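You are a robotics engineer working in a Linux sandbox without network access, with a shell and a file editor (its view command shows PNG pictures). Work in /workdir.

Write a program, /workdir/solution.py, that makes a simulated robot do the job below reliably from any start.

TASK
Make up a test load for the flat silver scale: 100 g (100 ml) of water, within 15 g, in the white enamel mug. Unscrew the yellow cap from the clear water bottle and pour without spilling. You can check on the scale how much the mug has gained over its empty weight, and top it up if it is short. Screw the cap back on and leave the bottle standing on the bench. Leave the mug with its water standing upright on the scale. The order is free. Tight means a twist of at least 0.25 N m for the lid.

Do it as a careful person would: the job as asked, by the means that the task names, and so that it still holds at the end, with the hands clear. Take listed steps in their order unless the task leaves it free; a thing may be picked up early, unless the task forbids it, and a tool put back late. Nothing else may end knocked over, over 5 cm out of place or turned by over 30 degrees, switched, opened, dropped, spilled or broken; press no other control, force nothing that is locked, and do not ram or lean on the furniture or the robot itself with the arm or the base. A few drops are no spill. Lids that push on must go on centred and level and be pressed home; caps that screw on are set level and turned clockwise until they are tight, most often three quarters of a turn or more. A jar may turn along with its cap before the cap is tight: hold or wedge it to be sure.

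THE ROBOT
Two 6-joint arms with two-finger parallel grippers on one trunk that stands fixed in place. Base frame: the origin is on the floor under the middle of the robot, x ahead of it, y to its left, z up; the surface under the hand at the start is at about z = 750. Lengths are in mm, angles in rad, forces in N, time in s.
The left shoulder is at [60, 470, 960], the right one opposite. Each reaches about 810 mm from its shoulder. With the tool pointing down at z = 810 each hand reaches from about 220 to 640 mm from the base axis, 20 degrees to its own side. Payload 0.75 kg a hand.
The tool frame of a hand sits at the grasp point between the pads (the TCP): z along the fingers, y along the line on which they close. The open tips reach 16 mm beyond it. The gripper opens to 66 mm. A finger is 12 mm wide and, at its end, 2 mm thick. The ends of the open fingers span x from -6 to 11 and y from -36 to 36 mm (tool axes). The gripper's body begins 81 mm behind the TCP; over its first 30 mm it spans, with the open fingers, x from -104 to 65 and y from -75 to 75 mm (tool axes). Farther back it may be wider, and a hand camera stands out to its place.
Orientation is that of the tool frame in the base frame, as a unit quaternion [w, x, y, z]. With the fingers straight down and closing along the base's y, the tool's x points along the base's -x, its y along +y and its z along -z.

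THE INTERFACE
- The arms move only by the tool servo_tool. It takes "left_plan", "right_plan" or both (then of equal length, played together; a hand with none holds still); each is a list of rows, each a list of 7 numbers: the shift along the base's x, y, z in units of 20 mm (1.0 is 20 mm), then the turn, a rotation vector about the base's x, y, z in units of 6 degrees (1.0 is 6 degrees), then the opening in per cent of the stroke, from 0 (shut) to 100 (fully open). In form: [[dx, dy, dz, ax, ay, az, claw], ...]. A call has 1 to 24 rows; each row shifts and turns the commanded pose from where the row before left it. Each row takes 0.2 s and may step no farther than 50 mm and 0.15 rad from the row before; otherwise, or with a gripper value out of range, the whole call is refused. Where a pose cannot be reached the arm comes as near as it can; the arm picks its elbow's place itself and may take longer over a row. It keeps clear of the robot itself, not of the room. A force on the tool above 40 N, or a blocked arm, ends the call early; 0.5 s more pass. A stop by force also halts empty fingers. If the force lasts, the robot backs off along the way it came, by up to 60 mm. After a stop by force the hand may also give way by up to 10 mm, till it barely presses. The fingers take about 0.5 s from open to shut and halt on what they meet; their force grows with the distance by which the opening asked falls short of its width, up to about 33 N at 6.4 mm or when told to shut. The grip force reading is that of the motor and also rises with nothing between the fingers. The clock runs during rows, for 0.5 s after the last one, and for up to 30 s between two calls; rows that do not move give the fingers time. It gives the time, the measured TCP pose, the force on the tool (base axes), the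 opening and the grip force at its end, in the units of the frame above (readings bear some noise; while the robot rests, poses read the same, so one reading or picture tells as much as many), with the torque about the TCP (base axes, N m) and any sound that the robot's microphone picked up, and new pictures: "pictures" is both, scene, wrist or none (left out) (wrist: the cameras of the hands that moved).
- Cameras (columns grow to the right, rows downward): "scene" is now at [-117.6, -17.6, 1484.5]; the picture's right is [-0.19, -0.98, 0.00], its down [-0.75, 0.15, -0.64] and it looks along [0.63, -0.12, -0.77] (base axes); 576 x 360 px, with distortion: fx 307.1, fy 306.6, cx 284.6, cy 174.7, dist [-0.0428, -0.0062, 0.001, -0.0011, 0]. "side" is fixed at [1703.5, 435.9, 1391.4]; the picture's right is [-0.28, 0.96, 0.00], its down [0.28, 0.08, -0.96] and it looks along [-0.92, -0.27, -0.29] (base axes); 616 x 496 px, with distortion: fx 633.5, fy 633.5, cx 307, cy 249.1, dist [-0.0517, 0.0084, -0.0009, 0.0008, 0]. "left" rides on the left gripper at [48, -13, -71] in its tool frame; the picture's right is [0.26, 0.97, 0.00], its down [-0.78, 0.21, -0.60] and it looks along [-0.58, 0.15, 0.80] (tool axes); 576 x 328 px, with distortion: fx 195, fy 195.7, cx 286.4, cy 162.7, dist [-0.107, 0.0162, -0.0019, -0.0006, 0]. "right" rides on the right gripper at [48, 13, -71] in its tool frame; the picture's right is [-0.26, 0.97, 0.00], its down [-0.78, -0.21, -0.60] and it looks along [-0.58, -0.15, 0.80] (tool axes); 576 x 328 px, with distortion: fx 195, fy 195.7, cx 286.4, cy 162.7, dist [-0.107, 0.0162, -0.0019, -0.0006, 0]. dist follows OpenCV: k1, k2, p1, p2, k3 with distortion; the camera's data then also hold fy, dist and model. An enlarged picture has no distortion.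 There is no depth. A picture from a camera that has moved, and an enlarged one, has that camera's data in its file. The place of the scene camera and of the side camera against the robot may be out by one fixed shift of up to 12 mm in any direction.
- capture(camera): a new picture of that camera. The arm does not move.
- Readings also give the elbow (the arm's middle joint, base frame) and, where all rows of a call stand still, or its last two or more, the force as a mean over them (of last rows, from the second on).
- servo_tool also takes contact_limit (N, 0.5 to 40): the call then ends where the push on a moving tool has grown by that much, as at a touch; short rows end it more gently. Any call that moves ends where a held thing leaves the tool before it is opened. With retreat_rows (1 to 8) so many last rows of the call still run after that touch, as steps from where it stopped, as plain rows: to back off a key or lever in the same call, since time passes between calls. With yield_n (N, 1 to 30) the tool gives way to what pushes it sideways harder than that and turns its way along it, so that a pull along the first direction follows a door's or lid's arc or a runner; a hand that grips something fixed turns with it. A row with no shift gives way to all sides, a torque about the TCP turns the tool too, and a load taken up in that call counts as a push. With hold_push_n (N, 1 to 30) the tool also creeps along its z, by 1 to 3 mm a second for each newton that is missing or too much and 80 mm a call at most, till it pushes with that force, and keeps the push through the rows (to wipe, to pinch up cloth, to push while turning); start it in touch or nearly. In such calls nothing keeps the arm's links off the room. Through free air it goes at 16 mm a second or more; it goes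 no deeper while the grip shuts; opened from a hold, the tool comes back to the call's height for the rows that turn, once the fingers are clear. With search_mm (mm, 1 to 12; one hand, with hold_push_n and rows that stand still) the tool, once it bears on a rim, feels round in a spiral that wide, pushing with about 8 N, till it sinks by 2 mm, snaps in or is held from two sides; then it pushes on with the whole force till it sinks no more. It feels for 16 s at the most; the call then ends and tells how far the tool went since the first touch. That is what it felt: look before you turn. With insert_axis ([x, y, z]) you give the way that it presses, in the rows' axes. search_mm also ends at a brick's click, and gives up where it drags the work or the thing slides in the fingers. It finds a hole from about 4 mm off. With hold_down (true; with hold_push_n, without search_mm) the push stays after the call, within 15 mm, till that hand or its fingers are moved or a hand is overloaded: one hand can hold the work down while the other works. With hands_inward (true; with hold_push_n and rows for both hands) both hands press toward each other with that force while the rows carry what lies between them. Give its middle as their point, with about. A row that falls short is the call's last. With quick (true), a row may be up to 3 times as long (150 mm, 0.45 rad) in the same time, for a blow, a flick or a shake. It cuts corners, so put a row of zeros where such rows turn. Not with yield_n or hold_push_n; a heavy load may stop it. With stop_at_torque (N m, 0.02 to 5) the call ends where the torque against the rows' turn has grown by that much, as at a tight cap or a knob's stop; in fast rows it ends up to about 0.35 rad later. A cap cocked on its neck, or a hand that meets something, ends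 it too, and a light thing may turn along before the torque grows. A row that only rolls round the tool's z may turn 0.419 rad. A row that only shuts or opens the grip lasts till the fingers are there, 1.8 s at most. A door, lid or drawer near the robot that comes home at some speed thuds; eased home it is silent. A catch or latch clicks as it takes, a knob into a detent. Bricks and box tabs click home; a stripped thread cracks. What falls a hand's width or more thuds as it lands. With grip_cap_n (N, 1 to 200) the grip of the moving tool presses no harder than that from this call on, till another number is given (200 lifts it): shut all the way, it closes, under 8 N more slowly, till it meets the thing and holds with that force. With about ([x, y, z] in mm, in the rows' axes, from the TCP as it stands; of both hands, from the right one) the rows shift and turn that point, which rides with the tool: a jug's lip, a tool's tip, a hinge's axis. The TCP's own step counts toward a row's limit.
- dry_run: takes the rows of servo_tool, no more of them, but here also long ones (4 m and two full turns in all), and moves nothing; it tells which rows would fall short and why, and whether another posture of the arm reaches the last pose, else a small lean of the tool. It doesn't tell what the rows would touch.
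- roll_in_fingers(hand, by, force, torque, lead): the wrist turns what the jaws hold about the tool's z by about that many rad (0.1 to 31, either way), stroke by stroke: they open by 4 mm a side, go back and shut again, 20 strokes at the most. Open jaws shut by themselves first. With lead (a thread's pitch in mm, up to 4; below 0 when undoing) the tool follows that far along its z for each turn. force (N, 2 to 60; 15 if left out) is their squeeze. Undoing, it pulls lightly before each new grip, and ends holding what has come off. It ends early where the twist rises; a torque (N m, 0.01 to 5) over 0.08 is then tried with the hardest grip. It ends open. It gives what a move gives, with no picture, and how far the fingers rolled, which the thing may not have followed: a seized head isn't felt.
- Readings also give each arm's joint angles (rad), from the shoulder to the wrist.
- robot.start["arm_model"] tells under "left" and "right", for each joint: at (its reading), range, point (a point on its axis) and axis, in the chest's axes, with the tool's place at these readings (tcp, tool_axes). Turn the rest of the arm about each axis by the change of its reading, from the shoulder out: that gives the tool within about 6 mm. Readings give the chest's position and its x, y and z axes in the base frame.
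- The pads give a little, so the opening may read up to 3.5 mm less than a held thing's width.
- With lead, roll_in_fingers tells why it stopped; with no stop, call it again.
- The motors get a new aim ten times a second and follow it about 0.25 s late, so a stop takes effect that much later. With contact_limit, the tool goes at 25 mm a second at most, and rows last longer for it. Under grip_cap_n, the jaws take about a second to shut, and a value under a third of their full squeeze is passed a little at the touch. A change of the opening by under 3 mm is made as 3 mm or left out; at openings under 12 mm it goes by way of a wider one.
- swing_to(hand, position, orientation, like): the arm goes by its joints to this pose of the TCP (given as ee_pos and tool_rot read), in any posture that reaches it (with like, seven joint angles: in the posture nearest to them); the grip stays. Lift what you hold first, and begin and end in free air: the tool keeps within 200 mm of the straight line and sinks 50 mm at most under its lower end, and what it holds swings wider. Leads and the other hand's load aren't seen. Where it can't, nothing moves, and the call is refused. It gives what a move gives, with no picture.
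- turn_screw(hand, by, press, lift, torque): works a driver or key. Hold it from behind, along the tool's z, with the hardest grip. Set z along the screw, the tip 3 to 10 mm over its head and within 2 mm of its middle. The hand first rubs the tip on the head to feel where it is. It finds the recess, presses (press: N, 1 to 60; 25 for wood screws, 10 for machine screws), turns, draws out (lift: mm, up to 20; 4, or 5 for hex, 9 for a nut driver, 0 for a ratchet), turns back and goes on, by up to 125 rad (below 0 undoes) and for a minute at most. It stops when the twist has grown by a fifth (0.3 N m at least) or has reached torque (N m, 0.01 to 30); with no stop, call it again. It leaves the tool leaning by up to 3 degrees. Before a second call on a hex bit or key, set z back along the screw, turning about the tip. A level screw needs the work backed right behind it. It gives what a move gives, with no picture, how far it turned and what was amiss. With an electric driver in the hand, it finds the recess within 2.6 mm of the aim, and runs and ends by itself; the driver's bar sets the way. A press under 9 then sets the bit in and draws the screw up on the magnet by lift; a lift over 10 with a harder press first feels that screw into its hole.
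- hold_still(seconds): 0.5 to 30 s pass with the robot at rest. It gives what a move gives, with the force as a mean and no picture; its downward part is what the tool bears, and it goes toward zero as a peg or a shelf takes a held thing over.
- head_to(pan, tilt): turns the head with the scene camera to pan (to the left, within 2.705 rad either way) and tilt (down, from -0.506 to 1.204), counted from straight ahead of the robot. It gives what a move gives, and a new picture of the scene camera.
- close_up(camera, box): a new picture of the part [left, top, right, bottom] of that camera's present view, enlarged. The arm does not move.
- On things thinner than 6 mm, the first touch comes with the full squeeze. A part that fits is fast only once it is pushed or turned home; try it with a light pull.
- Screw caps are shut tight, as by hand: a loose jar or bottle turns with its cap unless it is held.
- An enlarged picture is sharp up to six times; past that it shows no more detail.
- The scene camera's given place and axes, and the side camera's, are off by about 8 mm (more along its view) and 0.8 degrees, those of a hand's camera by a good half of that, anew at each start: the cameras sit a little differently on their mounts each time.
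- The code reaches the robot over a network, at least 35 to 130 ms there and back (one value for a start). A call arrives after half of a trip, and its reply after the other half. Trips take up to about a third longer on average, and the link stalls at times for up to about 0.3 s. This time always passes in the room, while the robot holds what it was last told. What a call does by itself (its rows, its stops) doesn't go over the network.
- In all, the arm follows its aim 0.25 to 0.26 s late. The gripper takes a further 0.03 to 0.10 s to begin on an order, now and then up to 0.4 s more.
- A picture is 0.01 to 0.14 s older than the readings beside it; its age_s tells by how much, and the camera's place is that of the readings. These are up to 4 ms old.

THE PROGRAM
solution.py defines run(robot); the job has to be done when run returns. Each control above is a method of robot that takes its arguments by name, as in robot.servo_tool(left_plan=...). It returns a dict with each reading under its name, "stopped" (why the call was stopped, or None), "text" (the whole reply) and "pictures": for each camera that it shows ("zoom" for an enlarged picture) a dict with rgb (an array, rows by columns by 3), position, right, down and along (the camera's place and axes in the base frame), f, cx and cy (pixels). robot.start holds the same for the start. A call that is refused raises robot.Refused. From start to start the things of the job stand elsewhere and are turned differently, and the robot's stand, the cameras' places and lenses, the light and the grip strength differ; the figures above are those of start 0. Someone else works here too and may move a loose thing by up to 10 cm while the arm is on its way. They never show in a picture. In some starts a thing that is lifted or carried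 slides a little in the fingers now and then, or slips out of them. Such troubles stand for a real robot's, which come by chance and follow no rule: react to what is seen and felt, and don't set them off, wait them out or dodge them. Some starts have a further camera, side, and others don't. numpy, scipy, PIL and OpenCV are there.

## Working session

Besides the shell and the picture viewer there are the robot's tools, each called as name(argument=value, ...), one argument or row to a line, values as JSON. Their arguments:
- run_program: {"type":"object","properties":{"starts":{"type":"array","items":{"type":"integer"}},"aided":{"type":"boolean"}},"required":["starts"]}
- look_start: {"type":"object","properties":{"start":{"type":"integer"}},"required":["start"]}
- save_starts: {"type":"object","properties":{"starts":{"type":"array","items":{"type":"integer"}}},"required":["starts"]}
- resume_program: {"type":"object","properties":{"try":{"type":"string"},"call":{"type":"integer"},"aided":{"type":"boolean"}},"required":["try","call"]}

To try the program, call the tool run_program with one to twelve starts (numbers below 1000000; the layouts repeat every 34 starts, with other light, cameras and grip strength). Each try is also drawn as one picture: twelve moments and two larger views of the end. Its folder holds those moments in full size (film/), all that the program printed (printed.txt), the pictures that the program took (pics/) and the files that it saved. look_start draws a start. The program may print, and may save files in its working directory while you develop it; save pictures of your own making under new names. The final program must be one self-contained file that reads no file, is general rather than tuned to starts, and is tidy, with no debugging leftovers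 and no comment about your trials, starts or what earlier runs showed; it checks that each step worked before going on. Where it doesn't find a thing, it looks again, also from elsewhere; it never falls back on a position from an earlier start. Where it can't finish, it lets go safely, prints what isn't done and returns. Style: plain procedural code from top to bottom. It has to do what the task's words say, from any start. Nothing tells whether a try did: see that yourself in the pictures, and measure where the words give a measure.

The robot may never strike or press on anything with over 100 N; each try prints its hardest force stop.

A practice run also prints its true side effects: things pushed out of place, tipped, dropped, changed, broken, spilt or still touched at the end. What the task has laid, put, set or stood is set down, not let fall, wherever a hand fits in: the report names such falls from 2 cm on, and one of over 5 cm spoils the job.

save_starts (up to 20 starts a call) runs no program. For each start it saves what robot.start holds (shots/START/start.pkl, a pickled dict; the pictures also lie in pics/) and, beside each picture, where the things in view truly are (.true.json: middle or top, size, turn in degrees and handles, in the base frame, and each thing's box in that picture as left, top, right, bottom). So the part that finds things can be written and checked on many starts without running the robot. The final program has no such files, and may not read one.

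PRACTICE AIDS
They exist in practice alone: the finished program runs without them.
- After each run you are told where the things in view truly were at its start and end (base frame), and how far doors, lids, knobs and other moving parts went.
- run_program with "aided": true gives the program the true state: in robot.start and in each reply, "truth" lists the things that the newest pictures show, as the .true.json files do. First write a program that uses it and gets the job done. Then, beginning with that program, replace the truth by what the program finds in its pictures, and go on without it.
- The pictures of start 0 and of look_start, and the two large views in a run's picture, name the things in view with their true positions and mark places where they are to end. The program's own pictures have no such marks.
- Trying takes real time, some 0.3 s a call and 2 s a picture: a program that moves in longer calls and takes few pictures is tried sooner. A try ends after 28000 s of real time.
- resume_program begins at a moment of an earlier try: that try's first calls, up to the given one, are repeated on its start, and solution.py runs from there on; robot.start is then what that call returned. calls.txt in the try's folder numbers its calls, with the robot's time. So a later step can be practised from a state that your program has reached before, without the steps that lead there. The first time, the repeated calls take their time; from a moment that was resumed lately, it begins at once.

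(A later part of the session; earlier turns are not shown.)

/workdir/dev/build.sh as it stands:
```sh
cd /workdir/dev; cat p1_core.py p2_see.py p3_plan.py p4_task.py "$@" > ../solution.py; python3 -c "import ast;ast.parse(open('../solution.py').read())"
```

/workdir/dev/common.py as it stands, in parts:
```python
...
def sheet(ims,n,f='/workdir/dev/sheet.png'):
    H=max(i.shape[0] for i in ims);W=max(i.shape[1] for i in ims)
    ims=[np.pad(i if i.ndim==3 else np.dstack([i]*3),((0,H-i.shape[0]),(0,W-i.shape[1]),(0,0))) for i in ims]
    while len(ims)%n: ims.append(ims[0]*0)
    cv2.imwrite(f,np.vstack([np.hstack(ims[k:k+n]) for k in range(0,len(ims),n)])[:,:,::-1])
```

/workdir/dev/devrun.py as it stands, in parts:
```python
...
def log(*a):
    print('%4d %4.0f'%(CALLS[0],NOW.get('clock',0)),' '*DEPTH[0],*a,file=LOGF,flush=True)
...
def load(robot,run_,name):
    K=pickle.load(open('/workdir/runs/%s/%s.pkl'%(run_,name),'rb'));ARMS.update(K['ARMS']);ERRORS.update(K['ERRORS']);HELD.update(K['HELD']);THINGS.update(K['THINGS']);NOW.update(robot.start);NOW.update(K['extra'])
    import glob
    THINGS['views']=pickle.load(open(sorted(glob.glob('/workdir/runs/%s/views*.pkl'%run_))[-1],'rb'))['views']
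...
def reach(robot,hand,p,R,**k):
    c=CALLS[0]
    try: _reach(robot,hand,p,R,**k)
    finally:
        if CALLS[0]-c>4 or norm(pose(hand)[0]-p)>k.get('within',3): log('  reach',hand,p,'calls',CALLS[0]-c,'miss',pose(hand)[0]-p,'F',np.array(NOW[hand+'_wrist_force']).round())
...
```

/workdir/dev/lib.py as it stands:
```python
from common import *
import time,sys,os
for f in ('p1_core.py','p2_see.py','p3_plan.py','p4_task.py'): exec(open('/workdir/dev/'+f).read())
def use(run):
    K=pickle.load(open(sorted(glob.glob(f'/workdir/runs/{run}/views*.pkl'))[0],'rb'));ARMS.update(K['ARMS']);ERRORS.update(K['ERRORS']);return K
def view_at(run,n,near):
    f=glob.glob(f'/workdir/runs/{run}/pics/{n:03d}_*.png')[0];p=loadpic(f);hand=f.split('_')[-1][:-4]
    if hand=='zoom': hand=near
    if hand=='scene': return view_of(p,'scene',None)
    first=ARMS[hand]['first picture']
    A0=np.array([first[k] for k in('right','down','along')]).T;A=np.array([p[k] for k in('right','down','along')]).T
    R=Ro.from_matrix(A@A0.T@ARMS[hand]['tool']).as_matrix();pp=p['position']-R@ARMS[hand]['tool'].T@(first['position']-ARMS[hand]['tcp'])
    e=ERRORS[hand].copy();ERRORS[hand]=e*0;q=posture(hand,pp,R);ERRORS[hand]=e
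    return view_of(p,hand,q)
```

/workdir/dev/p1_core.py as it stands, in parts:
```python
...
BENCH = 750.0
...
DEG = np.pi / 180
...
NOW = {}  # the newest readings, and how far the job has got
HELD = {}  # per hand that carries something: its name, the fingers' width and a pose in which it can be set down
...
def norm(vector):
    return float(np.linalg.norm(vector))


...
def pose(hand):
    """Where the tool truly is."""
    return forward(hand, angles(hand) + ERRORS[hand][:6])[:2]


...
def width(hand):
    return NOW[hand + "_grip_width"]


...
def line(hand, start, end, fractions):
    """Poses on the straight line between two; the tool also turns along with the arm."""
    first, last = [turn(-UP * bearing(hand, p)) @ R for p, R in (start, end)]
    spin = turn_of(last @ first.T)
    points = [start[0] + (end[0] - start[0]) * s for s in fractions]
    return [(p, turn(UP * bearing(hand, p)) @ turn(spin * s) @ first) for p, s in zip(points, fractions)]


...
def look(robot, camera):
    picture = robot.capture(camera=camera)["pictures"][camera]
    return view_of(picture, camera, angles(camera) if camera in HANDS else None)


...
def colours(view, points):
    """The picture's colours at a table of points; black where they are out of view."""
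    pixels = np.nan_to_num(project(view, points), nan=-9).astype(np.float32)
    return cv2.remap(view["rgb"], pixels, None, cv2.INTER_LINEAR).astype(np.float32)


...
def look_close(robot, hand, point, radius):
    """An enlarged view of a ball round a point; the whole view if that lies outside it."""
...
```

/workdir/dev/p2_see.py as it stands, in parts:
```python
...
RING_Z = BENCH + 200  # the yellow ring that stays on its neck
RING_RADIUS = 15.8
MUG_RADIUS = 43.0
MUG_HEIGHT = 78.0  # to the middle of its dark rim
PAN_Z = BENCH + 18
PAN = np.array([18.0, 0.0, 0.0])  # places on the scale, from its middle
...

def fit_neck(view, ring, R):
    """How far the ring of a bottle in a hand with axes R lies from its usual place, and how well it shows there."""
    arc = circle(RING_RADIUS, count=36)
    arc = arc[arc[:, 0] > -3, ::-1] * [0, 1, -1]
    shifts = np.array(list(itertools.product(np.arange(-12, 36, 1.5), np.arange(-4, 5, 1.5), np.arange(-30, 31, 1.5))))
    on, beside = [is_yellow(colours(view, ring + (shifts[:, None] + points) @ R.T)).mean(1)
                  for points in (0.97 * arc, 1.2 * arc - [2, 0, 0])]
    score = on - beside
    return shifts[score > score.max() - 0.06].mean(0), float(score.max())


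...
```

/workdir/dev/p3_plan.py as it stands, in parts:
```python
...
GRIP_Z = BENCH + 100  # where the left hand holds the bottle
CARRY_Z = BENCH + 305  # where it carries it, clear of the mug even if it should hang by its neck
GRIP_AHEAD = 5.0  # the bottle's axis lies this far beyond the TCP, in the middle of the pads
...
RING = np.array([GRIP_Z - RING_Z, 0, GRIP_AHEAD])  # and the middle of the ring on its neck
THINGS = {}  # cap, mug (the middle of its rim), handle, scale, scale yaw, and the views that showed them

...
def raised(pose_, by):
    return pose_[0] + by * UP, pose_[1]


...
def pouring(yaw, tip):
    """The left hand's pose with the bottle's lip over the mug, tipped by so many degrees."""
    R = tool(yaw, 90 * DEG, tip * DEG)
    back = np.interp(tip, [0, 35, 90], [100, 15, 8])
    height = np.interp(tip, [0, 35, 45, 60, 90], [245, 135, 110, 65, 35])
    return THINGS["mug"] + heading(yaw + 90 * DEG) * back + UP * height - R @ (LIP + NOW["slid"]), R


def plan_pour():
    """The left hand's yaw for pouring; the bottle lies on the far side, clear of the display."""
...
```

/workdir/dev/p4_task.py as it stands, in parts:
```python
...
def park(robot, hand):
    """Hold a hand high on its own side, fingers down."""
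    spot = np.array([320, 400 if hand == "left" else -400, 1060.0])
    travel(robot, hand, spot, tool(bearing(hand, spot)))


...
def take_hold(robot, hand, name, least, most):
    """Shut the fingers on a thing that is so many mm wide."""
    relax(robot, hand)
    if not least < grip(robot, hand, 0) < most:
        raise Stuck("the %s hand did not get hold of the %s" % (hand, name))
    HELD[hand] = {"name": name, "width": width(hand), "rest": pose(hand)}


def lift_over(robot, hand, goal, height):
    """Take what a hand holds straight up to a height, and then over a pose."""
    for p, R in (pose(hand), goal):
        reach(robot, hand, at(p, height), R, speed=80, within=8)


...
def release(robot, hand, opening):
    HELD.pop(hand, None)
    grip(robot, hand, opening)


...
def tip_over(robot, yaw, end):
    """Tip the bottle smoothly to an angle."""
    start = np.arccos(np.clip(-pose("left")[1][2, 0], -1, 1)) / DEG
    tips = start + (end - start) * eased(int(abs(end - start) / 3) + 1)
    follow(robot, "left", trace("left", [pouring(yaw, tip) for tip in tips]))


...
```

View /workdir/dev/sheet.png

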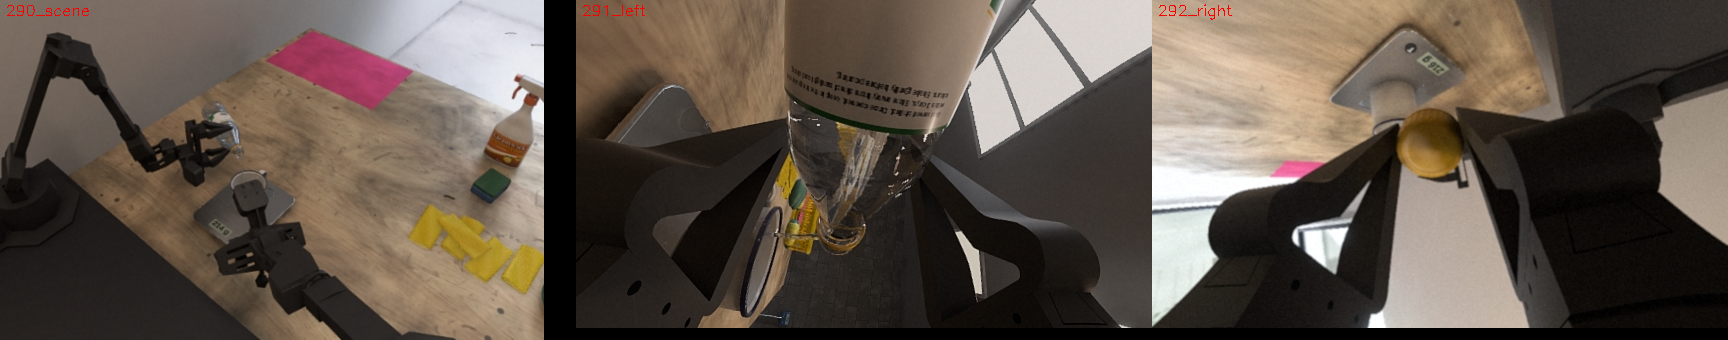

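```bash
cd /workdir/dev; cat > x1.py <<'E'
def resume(robot):
    import glob
    b=[t for t in robot.capture(camera='scene')['truth'] if t['name']=='enamel mug'][0]['centre']
    for run_,n in (('028_start24',125),('028_start0',131),('028_start26',133),('028_start30',128),('028_start32',128)):
        K=pickle.load(open('/workdir/runs/%s/pour_%d.pkl'%(run_,n),'rb'))
        if norm((K['THINGS']['mug']-b)[:2])<25: break
    load(robot,run_,'pour_%d'%n);NOW['slid']=np.zeros(3);log(run_)
    park(robot,'right')
    rest=HELD['left']['rest'];data=[]
    def shot(tag):
        p,R=pose('left');v=look(robot,'left');z=look_close(robot,'left',p+R@(RING+[15,0,0]),55)
        T=[t for t in robot.capture(camera='scene')['truth'] if t['name']=='water bottle']
        data.append((tag,v,z,p,R,T));log(tag,width('left'),[R.T@(t['centre']-p) for t in T],[t.get('tilt') for t in T])
    shot('0')
    for up in (15,30,44):
        release(robot,'left',66)
        reach(robot,'left',*raised(rest,up),speed=40,within=3)
        take_hold(robot,'left','bottle',40,64)
        shot(str(up))
    yaw=plan_pour();NOW['slid']=np.array([44.,0,0])
    lift_over(robot,'left',pouring(yaw,0),CARRY_Z);reach(robot,'left',*pouring(yaw,0),within=10);shot('44 t0')
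    for t in (30,50):
        tip_over(robot,yaw,t);shot('44 t%d'%t)
    pickle.dump(data,open('label.pkl','wb'))
E
sh build.sh devrun.py x1.py
```

```text
(no output)
```

resume_program(
  try="028_start24",
  call=125,
  aided=true,
)

```text
start 24: the program ran to its end; ended at 227 s after 51 calls; force stops 0; side effects: bottle tipped; bottle is still touched; bottle/cap is still touched; picture: runs/043_start24/film.png
truly, at the start (base frame, mm): water bottle middle [229.0, -135.0, 856.0], turned 34.0 degrees; enamel mug middle [395.0, 15.0, 790.0], turned 175.0 degrees; fruit scale pan top [350.0, 200.0, 768.0], turned -90.0 degrees; lid middle [229.0, -135.0, 960.0], turned 34.0 degrees; fruit scale tare button middle [246.0, 145.0, 769.0], slid to -0.0 (shut 0.0, open 2.0); fruit scale middle [332.0, 200.0, 759.0], turned -90.0 degrees
truly, at the end (base frame, mm): water bottle middle [412.0, 285.0, 880.0], turned 44.0 degrees; enamel mug middle [341.0, 197.0, 808.0], turned -174.0 degrees; fruit scale pan top [350.0, 200.0, 768.0], turned -90.0 degrees; lid middle [320.0, -401.0, 1073.0], turned 144.0 degrees; fruit scale middle [332.0, 200.0, 759.0], turned -90.0 degrees; fruit scale tare button middle [246.0, 145.0, 769.0], slid to -0.0 (shut 0.0, open 2.0)
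truly, parts that move: fruit scale tare button slides from 0 (shut) to 2 (open) mm: -0 at the start, -0 to -0 on the way, -0 at the end
```

resume_program(
  try="028_start0",
  call=131,
  aided=true,
)

```text
start 0: the program ran to its end; ended at 237 s after 51 calls; force stops 0; side effects: bottle tipped; bottle is still touched; bottle/cap is still touched; picture: runs/044_start0/film.png
truly, at the start (base frame, mm): water bottle middle [396.0, -175.0, 856.0], turned -65.0 degrees; enamel mug middle [335.0, -19.0, 790.0], turned 63.0 degrees; fruit scale pan top [401.0, 250.0, 768.0], turned -90.0 degrees; lid middle [396.0, -175.0, 960.0], turned -65.0 degrees; fruit scale tare button middle [297.0, 195.0, 769.0], slid to -0.0 (shut 0.0, open 2.0); fruit scale middle [383.0, 250.0, 759.0], turned -90.0 degrees
truly, at the end (base frame, mm): water bottle middle [435.0, 340.0, 877.0], turned -5.0 degrees; enamel mug middle [398.0, 259.0, 808.0], turned 92.0 degrees; fruit scale pan top [401.0, 250.0, 768.0], turned -90.0 degrees; lid middle [312.0, -406.0, 1061.0], turned 66.0 degrees; fruit scale middle [383.0, 250.0, 759.0], turned -90.0 degrees; fruit scale tare button middle [297.0, 195.0, 769.0], slid to -0.0 (shut 0.0, open 2.0)
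truly, parts that move: fruit scale tare button slides from 0 (shut) to 2 (open) mm: -0 at the start, -0 to -0 on the way, -0 at the end
```

resume_program(
  try="028_start26",
  call=133,
  aided=true,
)

```text
start 26: the program ran to its end; ended at 237 s after 50 calls; force stops 0; side effects: bottle tipped; bottle is still touched; bottle/cap is still touched; picture: runs/045_start26/film.png
truly, at the start (base frame, mm): water bottle middle [357.0, -118.0, 856.0], turned 67.0 degrees; enamel mug middle [571.0, 199.0, 790.0], turned -99.0 degrees; fruit scale pan top [448.0, 372.0, 768.0], turned -90.0 degrees; lid middle [357.0, -118.0, 960.0], turned 67.0 degrees; fruit scale tare button middle [344.0, 317.0, 769.0], slid to -0.0 (shut 0.0, open 2.0); fruit scale middle [430.0, 372.0, 759.0], turned -90.0 degrees
truly, at the end (base frame, mm): water bottle middle [463.0, 475.0, 883.0], turned 149.0 degrees; enamel mug middle [448.0, 360.0, 808.0], turned -86.0 degrees; fruit scale pan top [448.0, 372.0, 768.0], turned -90.0 degrees; lid middle [310.0, -401.0, 1071.0], turned -168.0 degrees; fruit scale middle [430.0, 372.0, 759.0], turned -90.0 degrees; fruit scale tare button middle [344.0, 317.0, 769.0], slid to -0.0 (shut 0.0, open 2.0)
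truly, parts that move: fruit scale tare button slides from 0 (shut) to 2 (open) mm: -0 at the start, -0 to -0 on the way, -0 at the end
```

resume_program(
  try="028_start30",
  call=128,
  aided=true,
)

```text
start 30: the program ran to its end; ended at 233 s after 51 calls; force stops 0; side effects: bottle tipped; bottle is still touched; bottle/cap is still touched; picture: runs/046_start30/film.png
truly, at the start (base frame, mm): water bottle middle [507.0, -166.0, 856.0], turned -129.0 degrees; enamel mug middle [561.0, 2.0, 790.0], turned -18.0 degrees; fruit scale pan top [448.0, 244.0, 768.0], turned -90.0 degrees; lid middle [507.0, -166.0, 960.0], turned -129.0 degrees; fruit scale tare button middle [344.0, 189.0, 769.0], slid to -0.0 (shut 0.0, open 2.0); fruit scale middle [430.0, 244.0, 759.0], turned -90.0 degrees
truly, at the end (base frame, mm): water bottle middle [473.0, 345.0, 888.0], turned -38.0 degrees; enamel mug middle [458.0, 246.0, 808.0], turned -18.0 degrees; fruit scale pan top [448.0, 244.0, 768.0], turned -90.0 degrees; lid middle [314.0, -403.0, 1067.0], turned 12.0 degrees; fruit scale middle [430.0, 244.0, 759.0], turned -90.0 degrees; fruit scale tare button middle [344.0, 189.0, 769.0], slid to -0.0 (shut 0.0, open 2.0)
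truly, parts that move: fruit scale tare button slides from 0 (shut) to 2 (open) mm: -0 at the start, -0 to -0 on the way, -0 at the end
```

resume_program(
  try="028_start32",
  call=128,
  aided=true,
)

```text
start 32: the program ran to its end; ended at 212 s after 35 calls; force stops 0; side effects: bottle is still touched; bottle/cap is still touched; bottle does not stay where it was left; picture: runs/047_start32/film.png
truly, at the start (base frame, mm): water bottle middle [481.0, -84.0, 856.0], turned -42.0 degrees; enamel mug middle [365.0, 70.0, 790.0], turned -65.0 degrees; fruit scale pan top [448.0, 329.0, 768.0], turned -90.0 degrees; lid middle [481.0, -84.0, 960.0], turned -42.0 degrees; fruit scale tare button middle [344.0, 274.0, 769.0], slid to -0.0 (shut 0.0, open 2.0); fruit scale middle [430.0, 329.0, 759.0], turned -90.0 degrees
truly, at the end (base frame, mm): water bottle middle [310.0, -82.0, 862.0], turned -29.0 degrees; enamel mug middle [459.0, 319.0, 808.0], turned -37.0 degrees; fruit scale pan top [448.0, 329.0, 768.0], turned -90.0 degrees; lid middle [321.0, -397.0, 1063.0], turned 94.0 degrees
truly, parts that move: fruit scale tare button slides from 0 (shut) to 2 (open) mm: -0 at the start, -0 to -0 on the way, -0 at the end
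llow
    stopped = send(robot, hand, steps, **options)
  File "solution.py", line 178, in send
    feel_load(hand)
    ~~~~~~~~~^^^^^^
  File "solution.py", line 166, in feel_load
    raise Stuck("the %s slid in the %s hand" % (load["name"], hand))
<run_path>.Stuck: the bottle slid in the left hand
```

```bash
cd /workdir/dev; for r in 043_start24 044_start0 045_start26 046_start30 047_start32; do grep "array\|\[\] " ../runs/$r/log.txt | cut -c1-120; done
cat > t42.py <<'E'
from lib import *
ims=[]
for run,src in (('043_start24','028_start24'),('044_start0','028_start0'),('045_start26','028_start26'),('046_start30','028_start30')):
    use(src)
    for tag,v,z,p,R,T in pickle.load(open(f'../runs/{run}/label.pkl','rb')):
        x,a=np.meshgrid(np.arange(-60,56,0.5),np.arange(-50,51,1)*DEG,indexing='ij')
        pts=np.stack([x,31*np.sin(a),GRIP_AHEAD-31*np.cos(a)],-1)
        im=colours(v,p+pts@R.T).astype(np.uint8);im=cv2.resize(im,None,fx=2.2,fy=1.1)
        cv2.putText(im,tag,(2,12),0,.5,(255,0,0),1);ims.append(im)
sheet(ims,7)
E
python3 t42.py
```

```text
   6  193  0 59.8 [array([-7.6,  1.5,  5. ])] [0]
  16  199  15 59.8 [array([9.4, 1. , 3.6])] [0]
  25  203  30 59.8 [array([23.3,  0.1,  3.8])] [0]
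  34  209  44 58.0 [array([36.8,  1.1,  4.2])] [0]
  43  222  44 t0 57.6 [array([38.1, -0.2,  3.2])] [1]
  47  225  44 t30 57.6 [array([37.4,  0.2,  3.1])] [29]
  51  227  44 t50 57.6 [array([38.8,  1.4,  3.3])] [49]
   6  201  0 59.9 [array([-8.7, -6.4, 10. ])] [0]
  16  207  15 60.3 [array([ 4.7, -4.9, 11.5])] [0]
  25  212  30 60.3 [array([24.1, -5.4, 10.5])] [0]
  34  218  44 59.6 [array([35.8, -5.4, 10.2])] [0]
  43  231  44 t0 58.5 [array([41.2, -4.3, 13.3])] [0]
  47  234  44 t30 58.1 [array([38.8, -6. , 12.7])] [29]
  51  236  44 t50 58.1 [array([37.7, -5.7, 13.3])] [49]
   6  201  0 59.2 [array([-5.7,  1.4,  6.9])] [1]
  15  206  15 58.9 [array([6.8, 1.4, 6.4])] [0]
  24  212  30 60.0 [array([22.7,  1.7,  8.2])] [1]
  33  217  44 58.6 [array([36.6,  2.1,  6.9])] [0]
  42  232  44 t0 58.3 [array([36.3, -5.3,  5.1])] [2]
  46  235  44 t30 58.3 [array([34.6, -3.1,  4.7])] [29]
  50  237  44 t50 58.0 [array([33.3, -0.2,  6.2])] [48]
   6  198  0 60.5 [array([-8.2,  1.2,  9.4])] [1]
  16  204  15 60.5 [array([6.6, 0.5, 9.9])] [0]
  25  209  30 60.5 [array([21.6,  0.5,  9.8])] [0]
  34  214  44 60.5 [array([34.6,  0.1,  9.6])] [0]
  43  227  44 t0 60.5 [array([33.9, -1.9,  9. ])] [1]
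  47  230  44 t30 60.5 [array([31.8, -0.5, 10. ])] [29]
  51  232  44 t50 60.5 [array([32.4,  0.3, 10.1])] [50]
   6  194  0 58.5 [array([-7.6, -4.9,  0.4])] [1]
  16  199  15 58.5 [array([ 7.3, -4.3, -0.5])] [0]
  25  204  30 58.9 [array([23.7, -3.5,  1.3])] [0]
  34  209  44 58.9 [array([33.1, -3.5,  1. ])] [0]
```

View /workdir/dev/sheet.png

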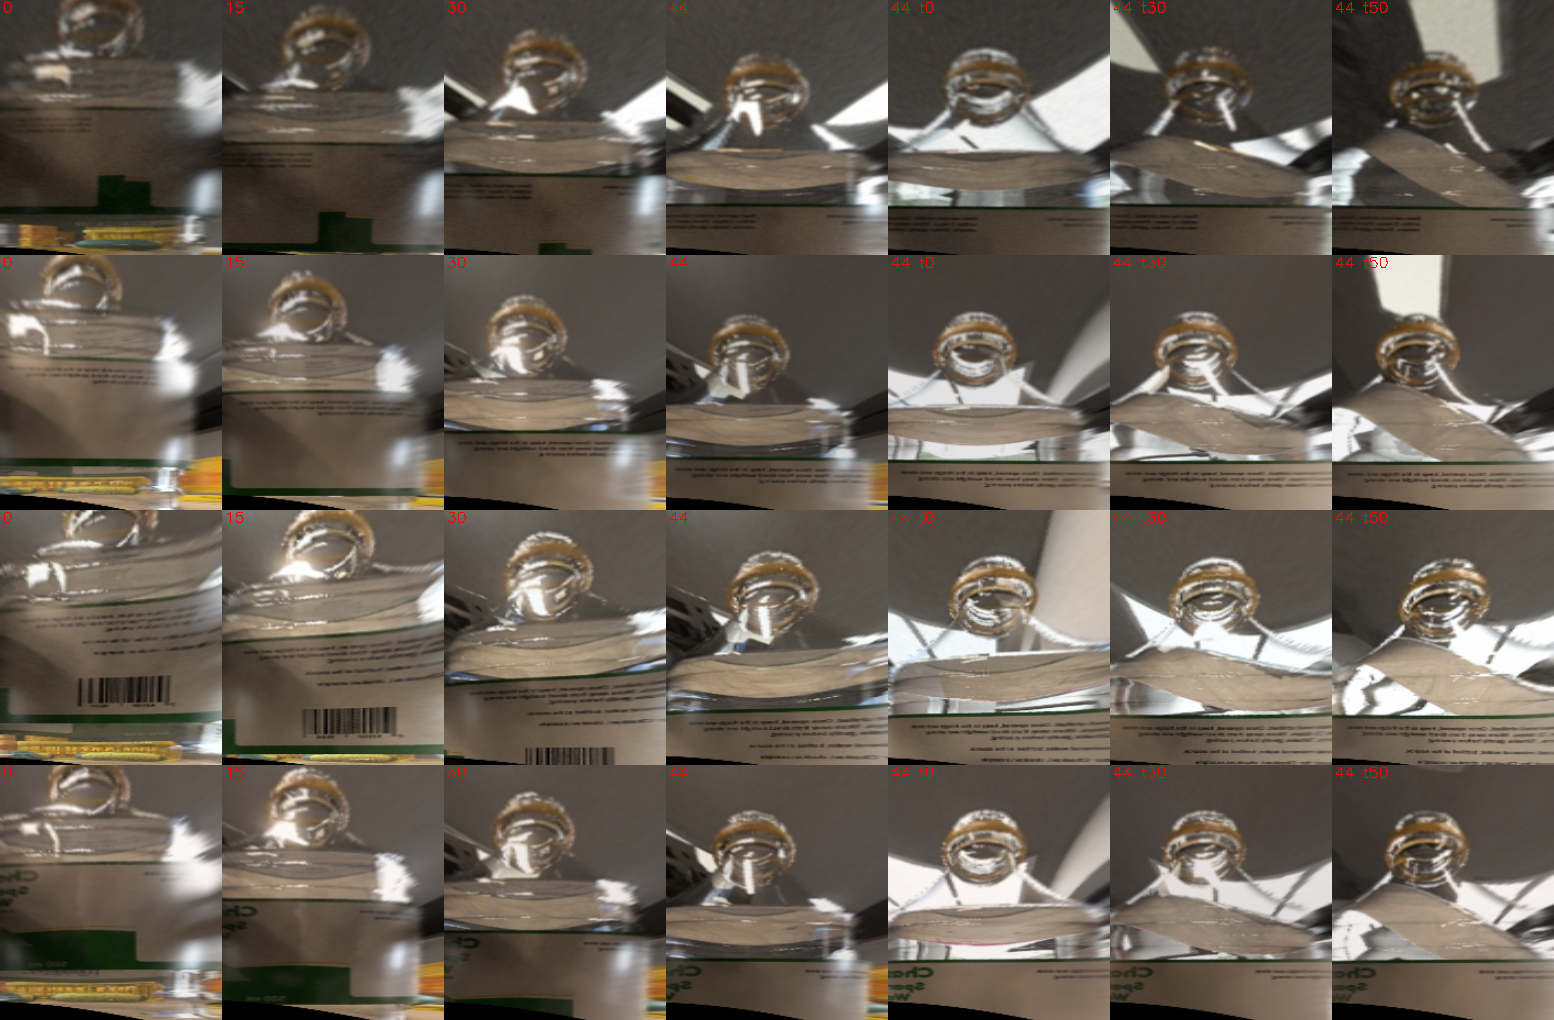

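```bash
cd /workdir/dev; cat > t43.py <<'E'
from lib import *
ims=[]
for run,src in (('043_start24','028_start24'),('044_start0','028_start0'),('045_start26','028_start26'),('046_start30','028_start30')):
    use(src)
    for tag,v,z,p,R,T in pickle.load(open(f'../runs/{run}/label.pkl','rb')):
        x,a=np.meshgrid(np.arange(-30,50,0.5),np.arange(-20,21,2)*DEG,indexing='ij')
        pts=np.stack([x,31*np.sin(a),GRIP_AHEAD-31*np.cos(a)],-1)
        rgb=colours(v,p+pts@R.T)
        im=np.full((200,240,3),255,np.uint8);cv2.line(im,(0,150),(240,150),(0,0,0));cv2.line(im,(0,100),(240,100),(200,200,200))
        for col,g in (((0,160,0),(rgb[...,1]-np.maximum(rgb[...,0],rgb[...,2]))/(rgb[...,1]+10)),((255,0,0),(2*rgb[...,1]-rgb[...,0]-rgb[...,2])/(2*rgb[...,1]+20))):
            pr=np.percentile(g,40,axis=1)
            cv2.polylines(im,[np.c_[np.arange(160)*1.5,150-pr*500].astype(np.int32)],False,col)
        cv2.putText(im,tag,(2,12),0,.5,(255,0,0),1);cv2.line(im,(0,0),(0,200),(0,0,0));ims.append(im)
sheet(ims,7)
E
python3 t43.py
```

```text
(no output)
```

View /workdir/dev/sheet.png

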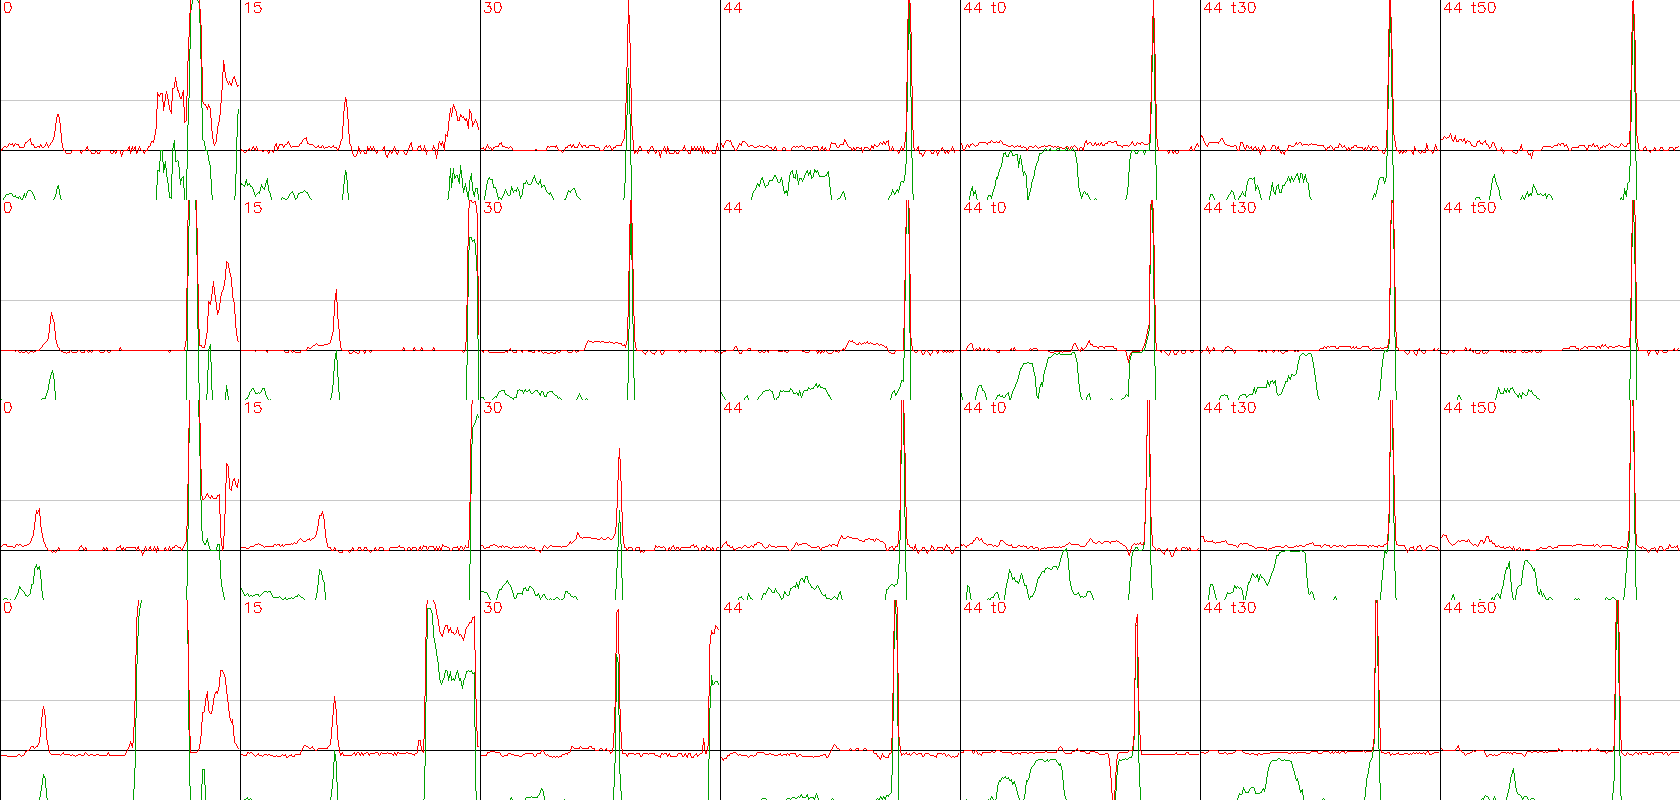

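```bash
cd /workdir/dev; mkdir -p old/v3; cp p1_core.py p2_see.py p3_plan.py p4_task.py old/v3/; python3 - <<'E'
def sub(f,a,b):
    s=open(f).read();assert s.count(a)==1,(f,a,s.count(a));open(f,'w').write(s.replace(a,b))
sub('p2_see.py','''def fit_neck(view, ring, R):
    """How far the ring of a bottle in a hand with axes R lies from its usual place, and how well it shows there."""
''','''def fit_label(view, top, R):
    """How far the green line that tops the label lies below its usual place in a hand with axes R, or None."""
    slides, angle = np.arange(-18, 62, 0.5), np.arange(-20, 21, 2) * DEG
    arc = BOTTLE_RADIUS * np.c_[0 * angle, np.sin(angle), -np.cos(angle)]
    red, green, blue = np.moveaxis(colours(view, top + (slides[:, None, None] * [1, 0, 0] + arc) @ R.T), -1, 0)
    greenness = np.percentile((2 * green - red - blue) / (2 * green + 20), 40, axis=1)
    line_like = greenness[4:-4] - np.maximum(greenness[:-8], greenness[8:])
    lines = slides[4:-4][line_like > np.interp(slides[4:-4], [0, 35], [0.025, 0.08])]  # it shows better near the lens
    return float(lines[0]) if len(lines) else None


def fit_neck(view, ring, R):
    """How far the ring of a bottle in a hand with axes R lies aside from a place, and how well it shows there."""
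''')
sub('p2_see.py','''itertools.product(np.arange(-12, 36, 1.5), np.arange(-4, 5, 1.5), np.arange(-30, 31, 1.5))''','''itertools.product([0], np.arange(-6, 7, 1.0), np.arange(-30, 31, 1.0))''')
sub('p2_see.py','''RING_RADIUS = 15.8
''','''RING_RADIUS = 15.8
LABEL_Z = BENCH + 112  # the top of its label
BOTTLE_RADIUS = 31.0
''')
sub('p3_plan.py','''THINGS = {}''','''LABEL = np.array([GRIP_Z - LABEL_Z, 0, GRIP_AHEAD])  # and of the label's top
THINGS = {}''')
E
cat > t44.py <<'E'
from lib import *
for run,src in (('043_start24','028_start24'),('044_start0','028_start0'),('045_start26','028_start26'),('046_start30','028_start30')):
    use(src)
    for tag,v,z,p,R,T in pickle.load(open(f'../runs/{run}/label.pkl','rb')):
        s=fit_label(v,p+R@LABEL,R)
        blur=dict(v,rgb=cv2.GaussianBlur(v['rgb'],(0,0),1.0))
        print(tag,s,fit_label(blur,p+R@LABEL,R),fit_label(z,p+R@LABEL,R),'%s %.2f'%fit_neck(z,p+R@(RING+[s,0,0]),R),'full %s %.2f'%fit_neck(v,p+R@(RING+[s,0,0]),R),'true',R.T@(T[0]['centre']-p)-[-6.5,0,5])
E
python3 t44.py
```

```text
0 0.5 1.0 0.5 [0.  0.5 1. ] 0.33 full [ 0.  -1.3  1.2] 0.10 true [-1.1  1.5  0. ]
15 16.5 17.0 16.5 [0. 2. 2.] 0.62 full [ 0.  -0.7  0.2] 0.10 true [15.9  1.  -1.4]
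30 31.0 31.0 None [0. 1. 2.] 0.52 full [ 0.  -0.8  0.3] 0.10 true [29.8  0.1 -1.2]
44 44.5 44.5 None [0. 1. 3.] 0.57 full [0.  2.2 1.7] 0.19 true [43.3  1.1 -0.8]
44 t0 46.0 46.0 None [0. 0. 0.] 0.38 full [ 0.  -0.2 -0.2] 0.19 true [44.6 -0.2 -1.8]
44 t30 45.0 45.0 None [0. 0. 1.] 0.76 full [ 0.  -0.5  0.5] 0.19 true [43.9  0.2 -1.9]
44 t50 46.0 46.0 None [0.  2.  0.5] 0.52 full [0.  1.5 0. ] 0.29 true [45.3  1.4 -1.7]
0 -1.0 -1.0 -1.5 [ 0.  -0.5  1. ] 0.33 full [0. 0. 0.] 0.00 true [-2.2 -6.4  5. ]
15 13.5 13.5 13.5 [0. 1. 2.] 0.38 full [0. 0. 0.] 0.05 true [11.2 -4.9  6.5]
30 31.5 31.5 None [0. 0. 2.] 0.52 full [ 0.  -1.5  1.8] 0.14 true [30.6 -5.4  5.5]
44 44.0 44.0 None [0. 0. 2.] 0.67 full [ 0.  -1.   1.6] 0.19 true [42.3 -5.4  5.2]
44 t0 45.5 45.5 None [0. 1. 1.] 0.52 full [ 0.   0.1 -0.3] 0.19 true [47.7 -4.3  8.3]
44 t30 45.5 45.5 None [ 0.   0.  -0.5] 0.57 full [0. 0. 0.] 0.24 true [45.3 -6.   7.7]
44 t50 46.0 46.0 None [0.  0.  0.5] 0.67 full [ 0.   0.  -0.5] 0.33 true [44.2 -5.7  8.3]
0 -6.0 -5.5 -6.5 [ 0.   4.5 -2. ] 0.43 full [0. 0. 0.] 0.05 true [0.8 1.4 1.9]
15 8.5 None 8.5 [ 0.   3.3 -0.7] 0.43 full [ 0.  -0.4 -3.1] 0.10 true [13.3  1.4  1.4]
30 28.0 28.0 None [ 0.   2.  -0.8] 0.33 full [ 0.  0. -0.] 0.05 true [29.2  1.7  3.2]
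44 42.5 42.0 None [ 0.  3. -1.] 0.76 full [ 0.  2. -2.] 0.24 true [43.1  2.1  1.9]
44 t0 44.0 44.0 None [ 0.  3. -1.] 0.81 full [ 0.   0.4 -2.3] 0.14 true [42.8 -5.3  0.1]
44 t30 45.5 45.5 None [ 0.   3.  -1.5] 0.67 full [ 0.  2. -2.] 0.19 true [41.1 -3.1 -0.3]
44 t50 45.5 45.5 None [ 0.  5. -1.] 0.81 full [ 0.   4.8 -2. ] 0.29 true [39.8 -0.2  1.2]
0 -4.0 -4.0 -4.5 [0. 1. 3.] 0.52 full [0. 0. 0.] 0.00 true [-1.7  1.2  4.4]
15 13.0 13.0 13.0 [ 0.  -1.   1.5] 0.33 full [0. 0. 0.] 0.05 true [13.1  0.5  4.9]
30 27.0 27.0 None [0. 1. 3.] 0.57 full [0.  0.5 2. ] 0.14 true [28.1  0.5  4.8]
44 40.0 40.0 None [0.  0.5 2. ] 0.43 full [ 0.  -1.2  1.2] 0.19 true [41.1  0.1  4.6]
44 t0 40.5 40.5 None [0.  2.  1.5] 0.57 full [ 0.   0.4 -0.1] 0.14 true [40.4 -1.9  4. ]
44 t30 40.5 40.5 None [0. 1. 1.] 0.52 full [0.  1.5 0.3] 0.14 true [38.3 -0.5  5. ]
44 t50 40.5 40.5 None [0. 2. 2.] 0.76 full [0.  1.2 1.2] 0.33 true [38.9  0.3  5.1]
```

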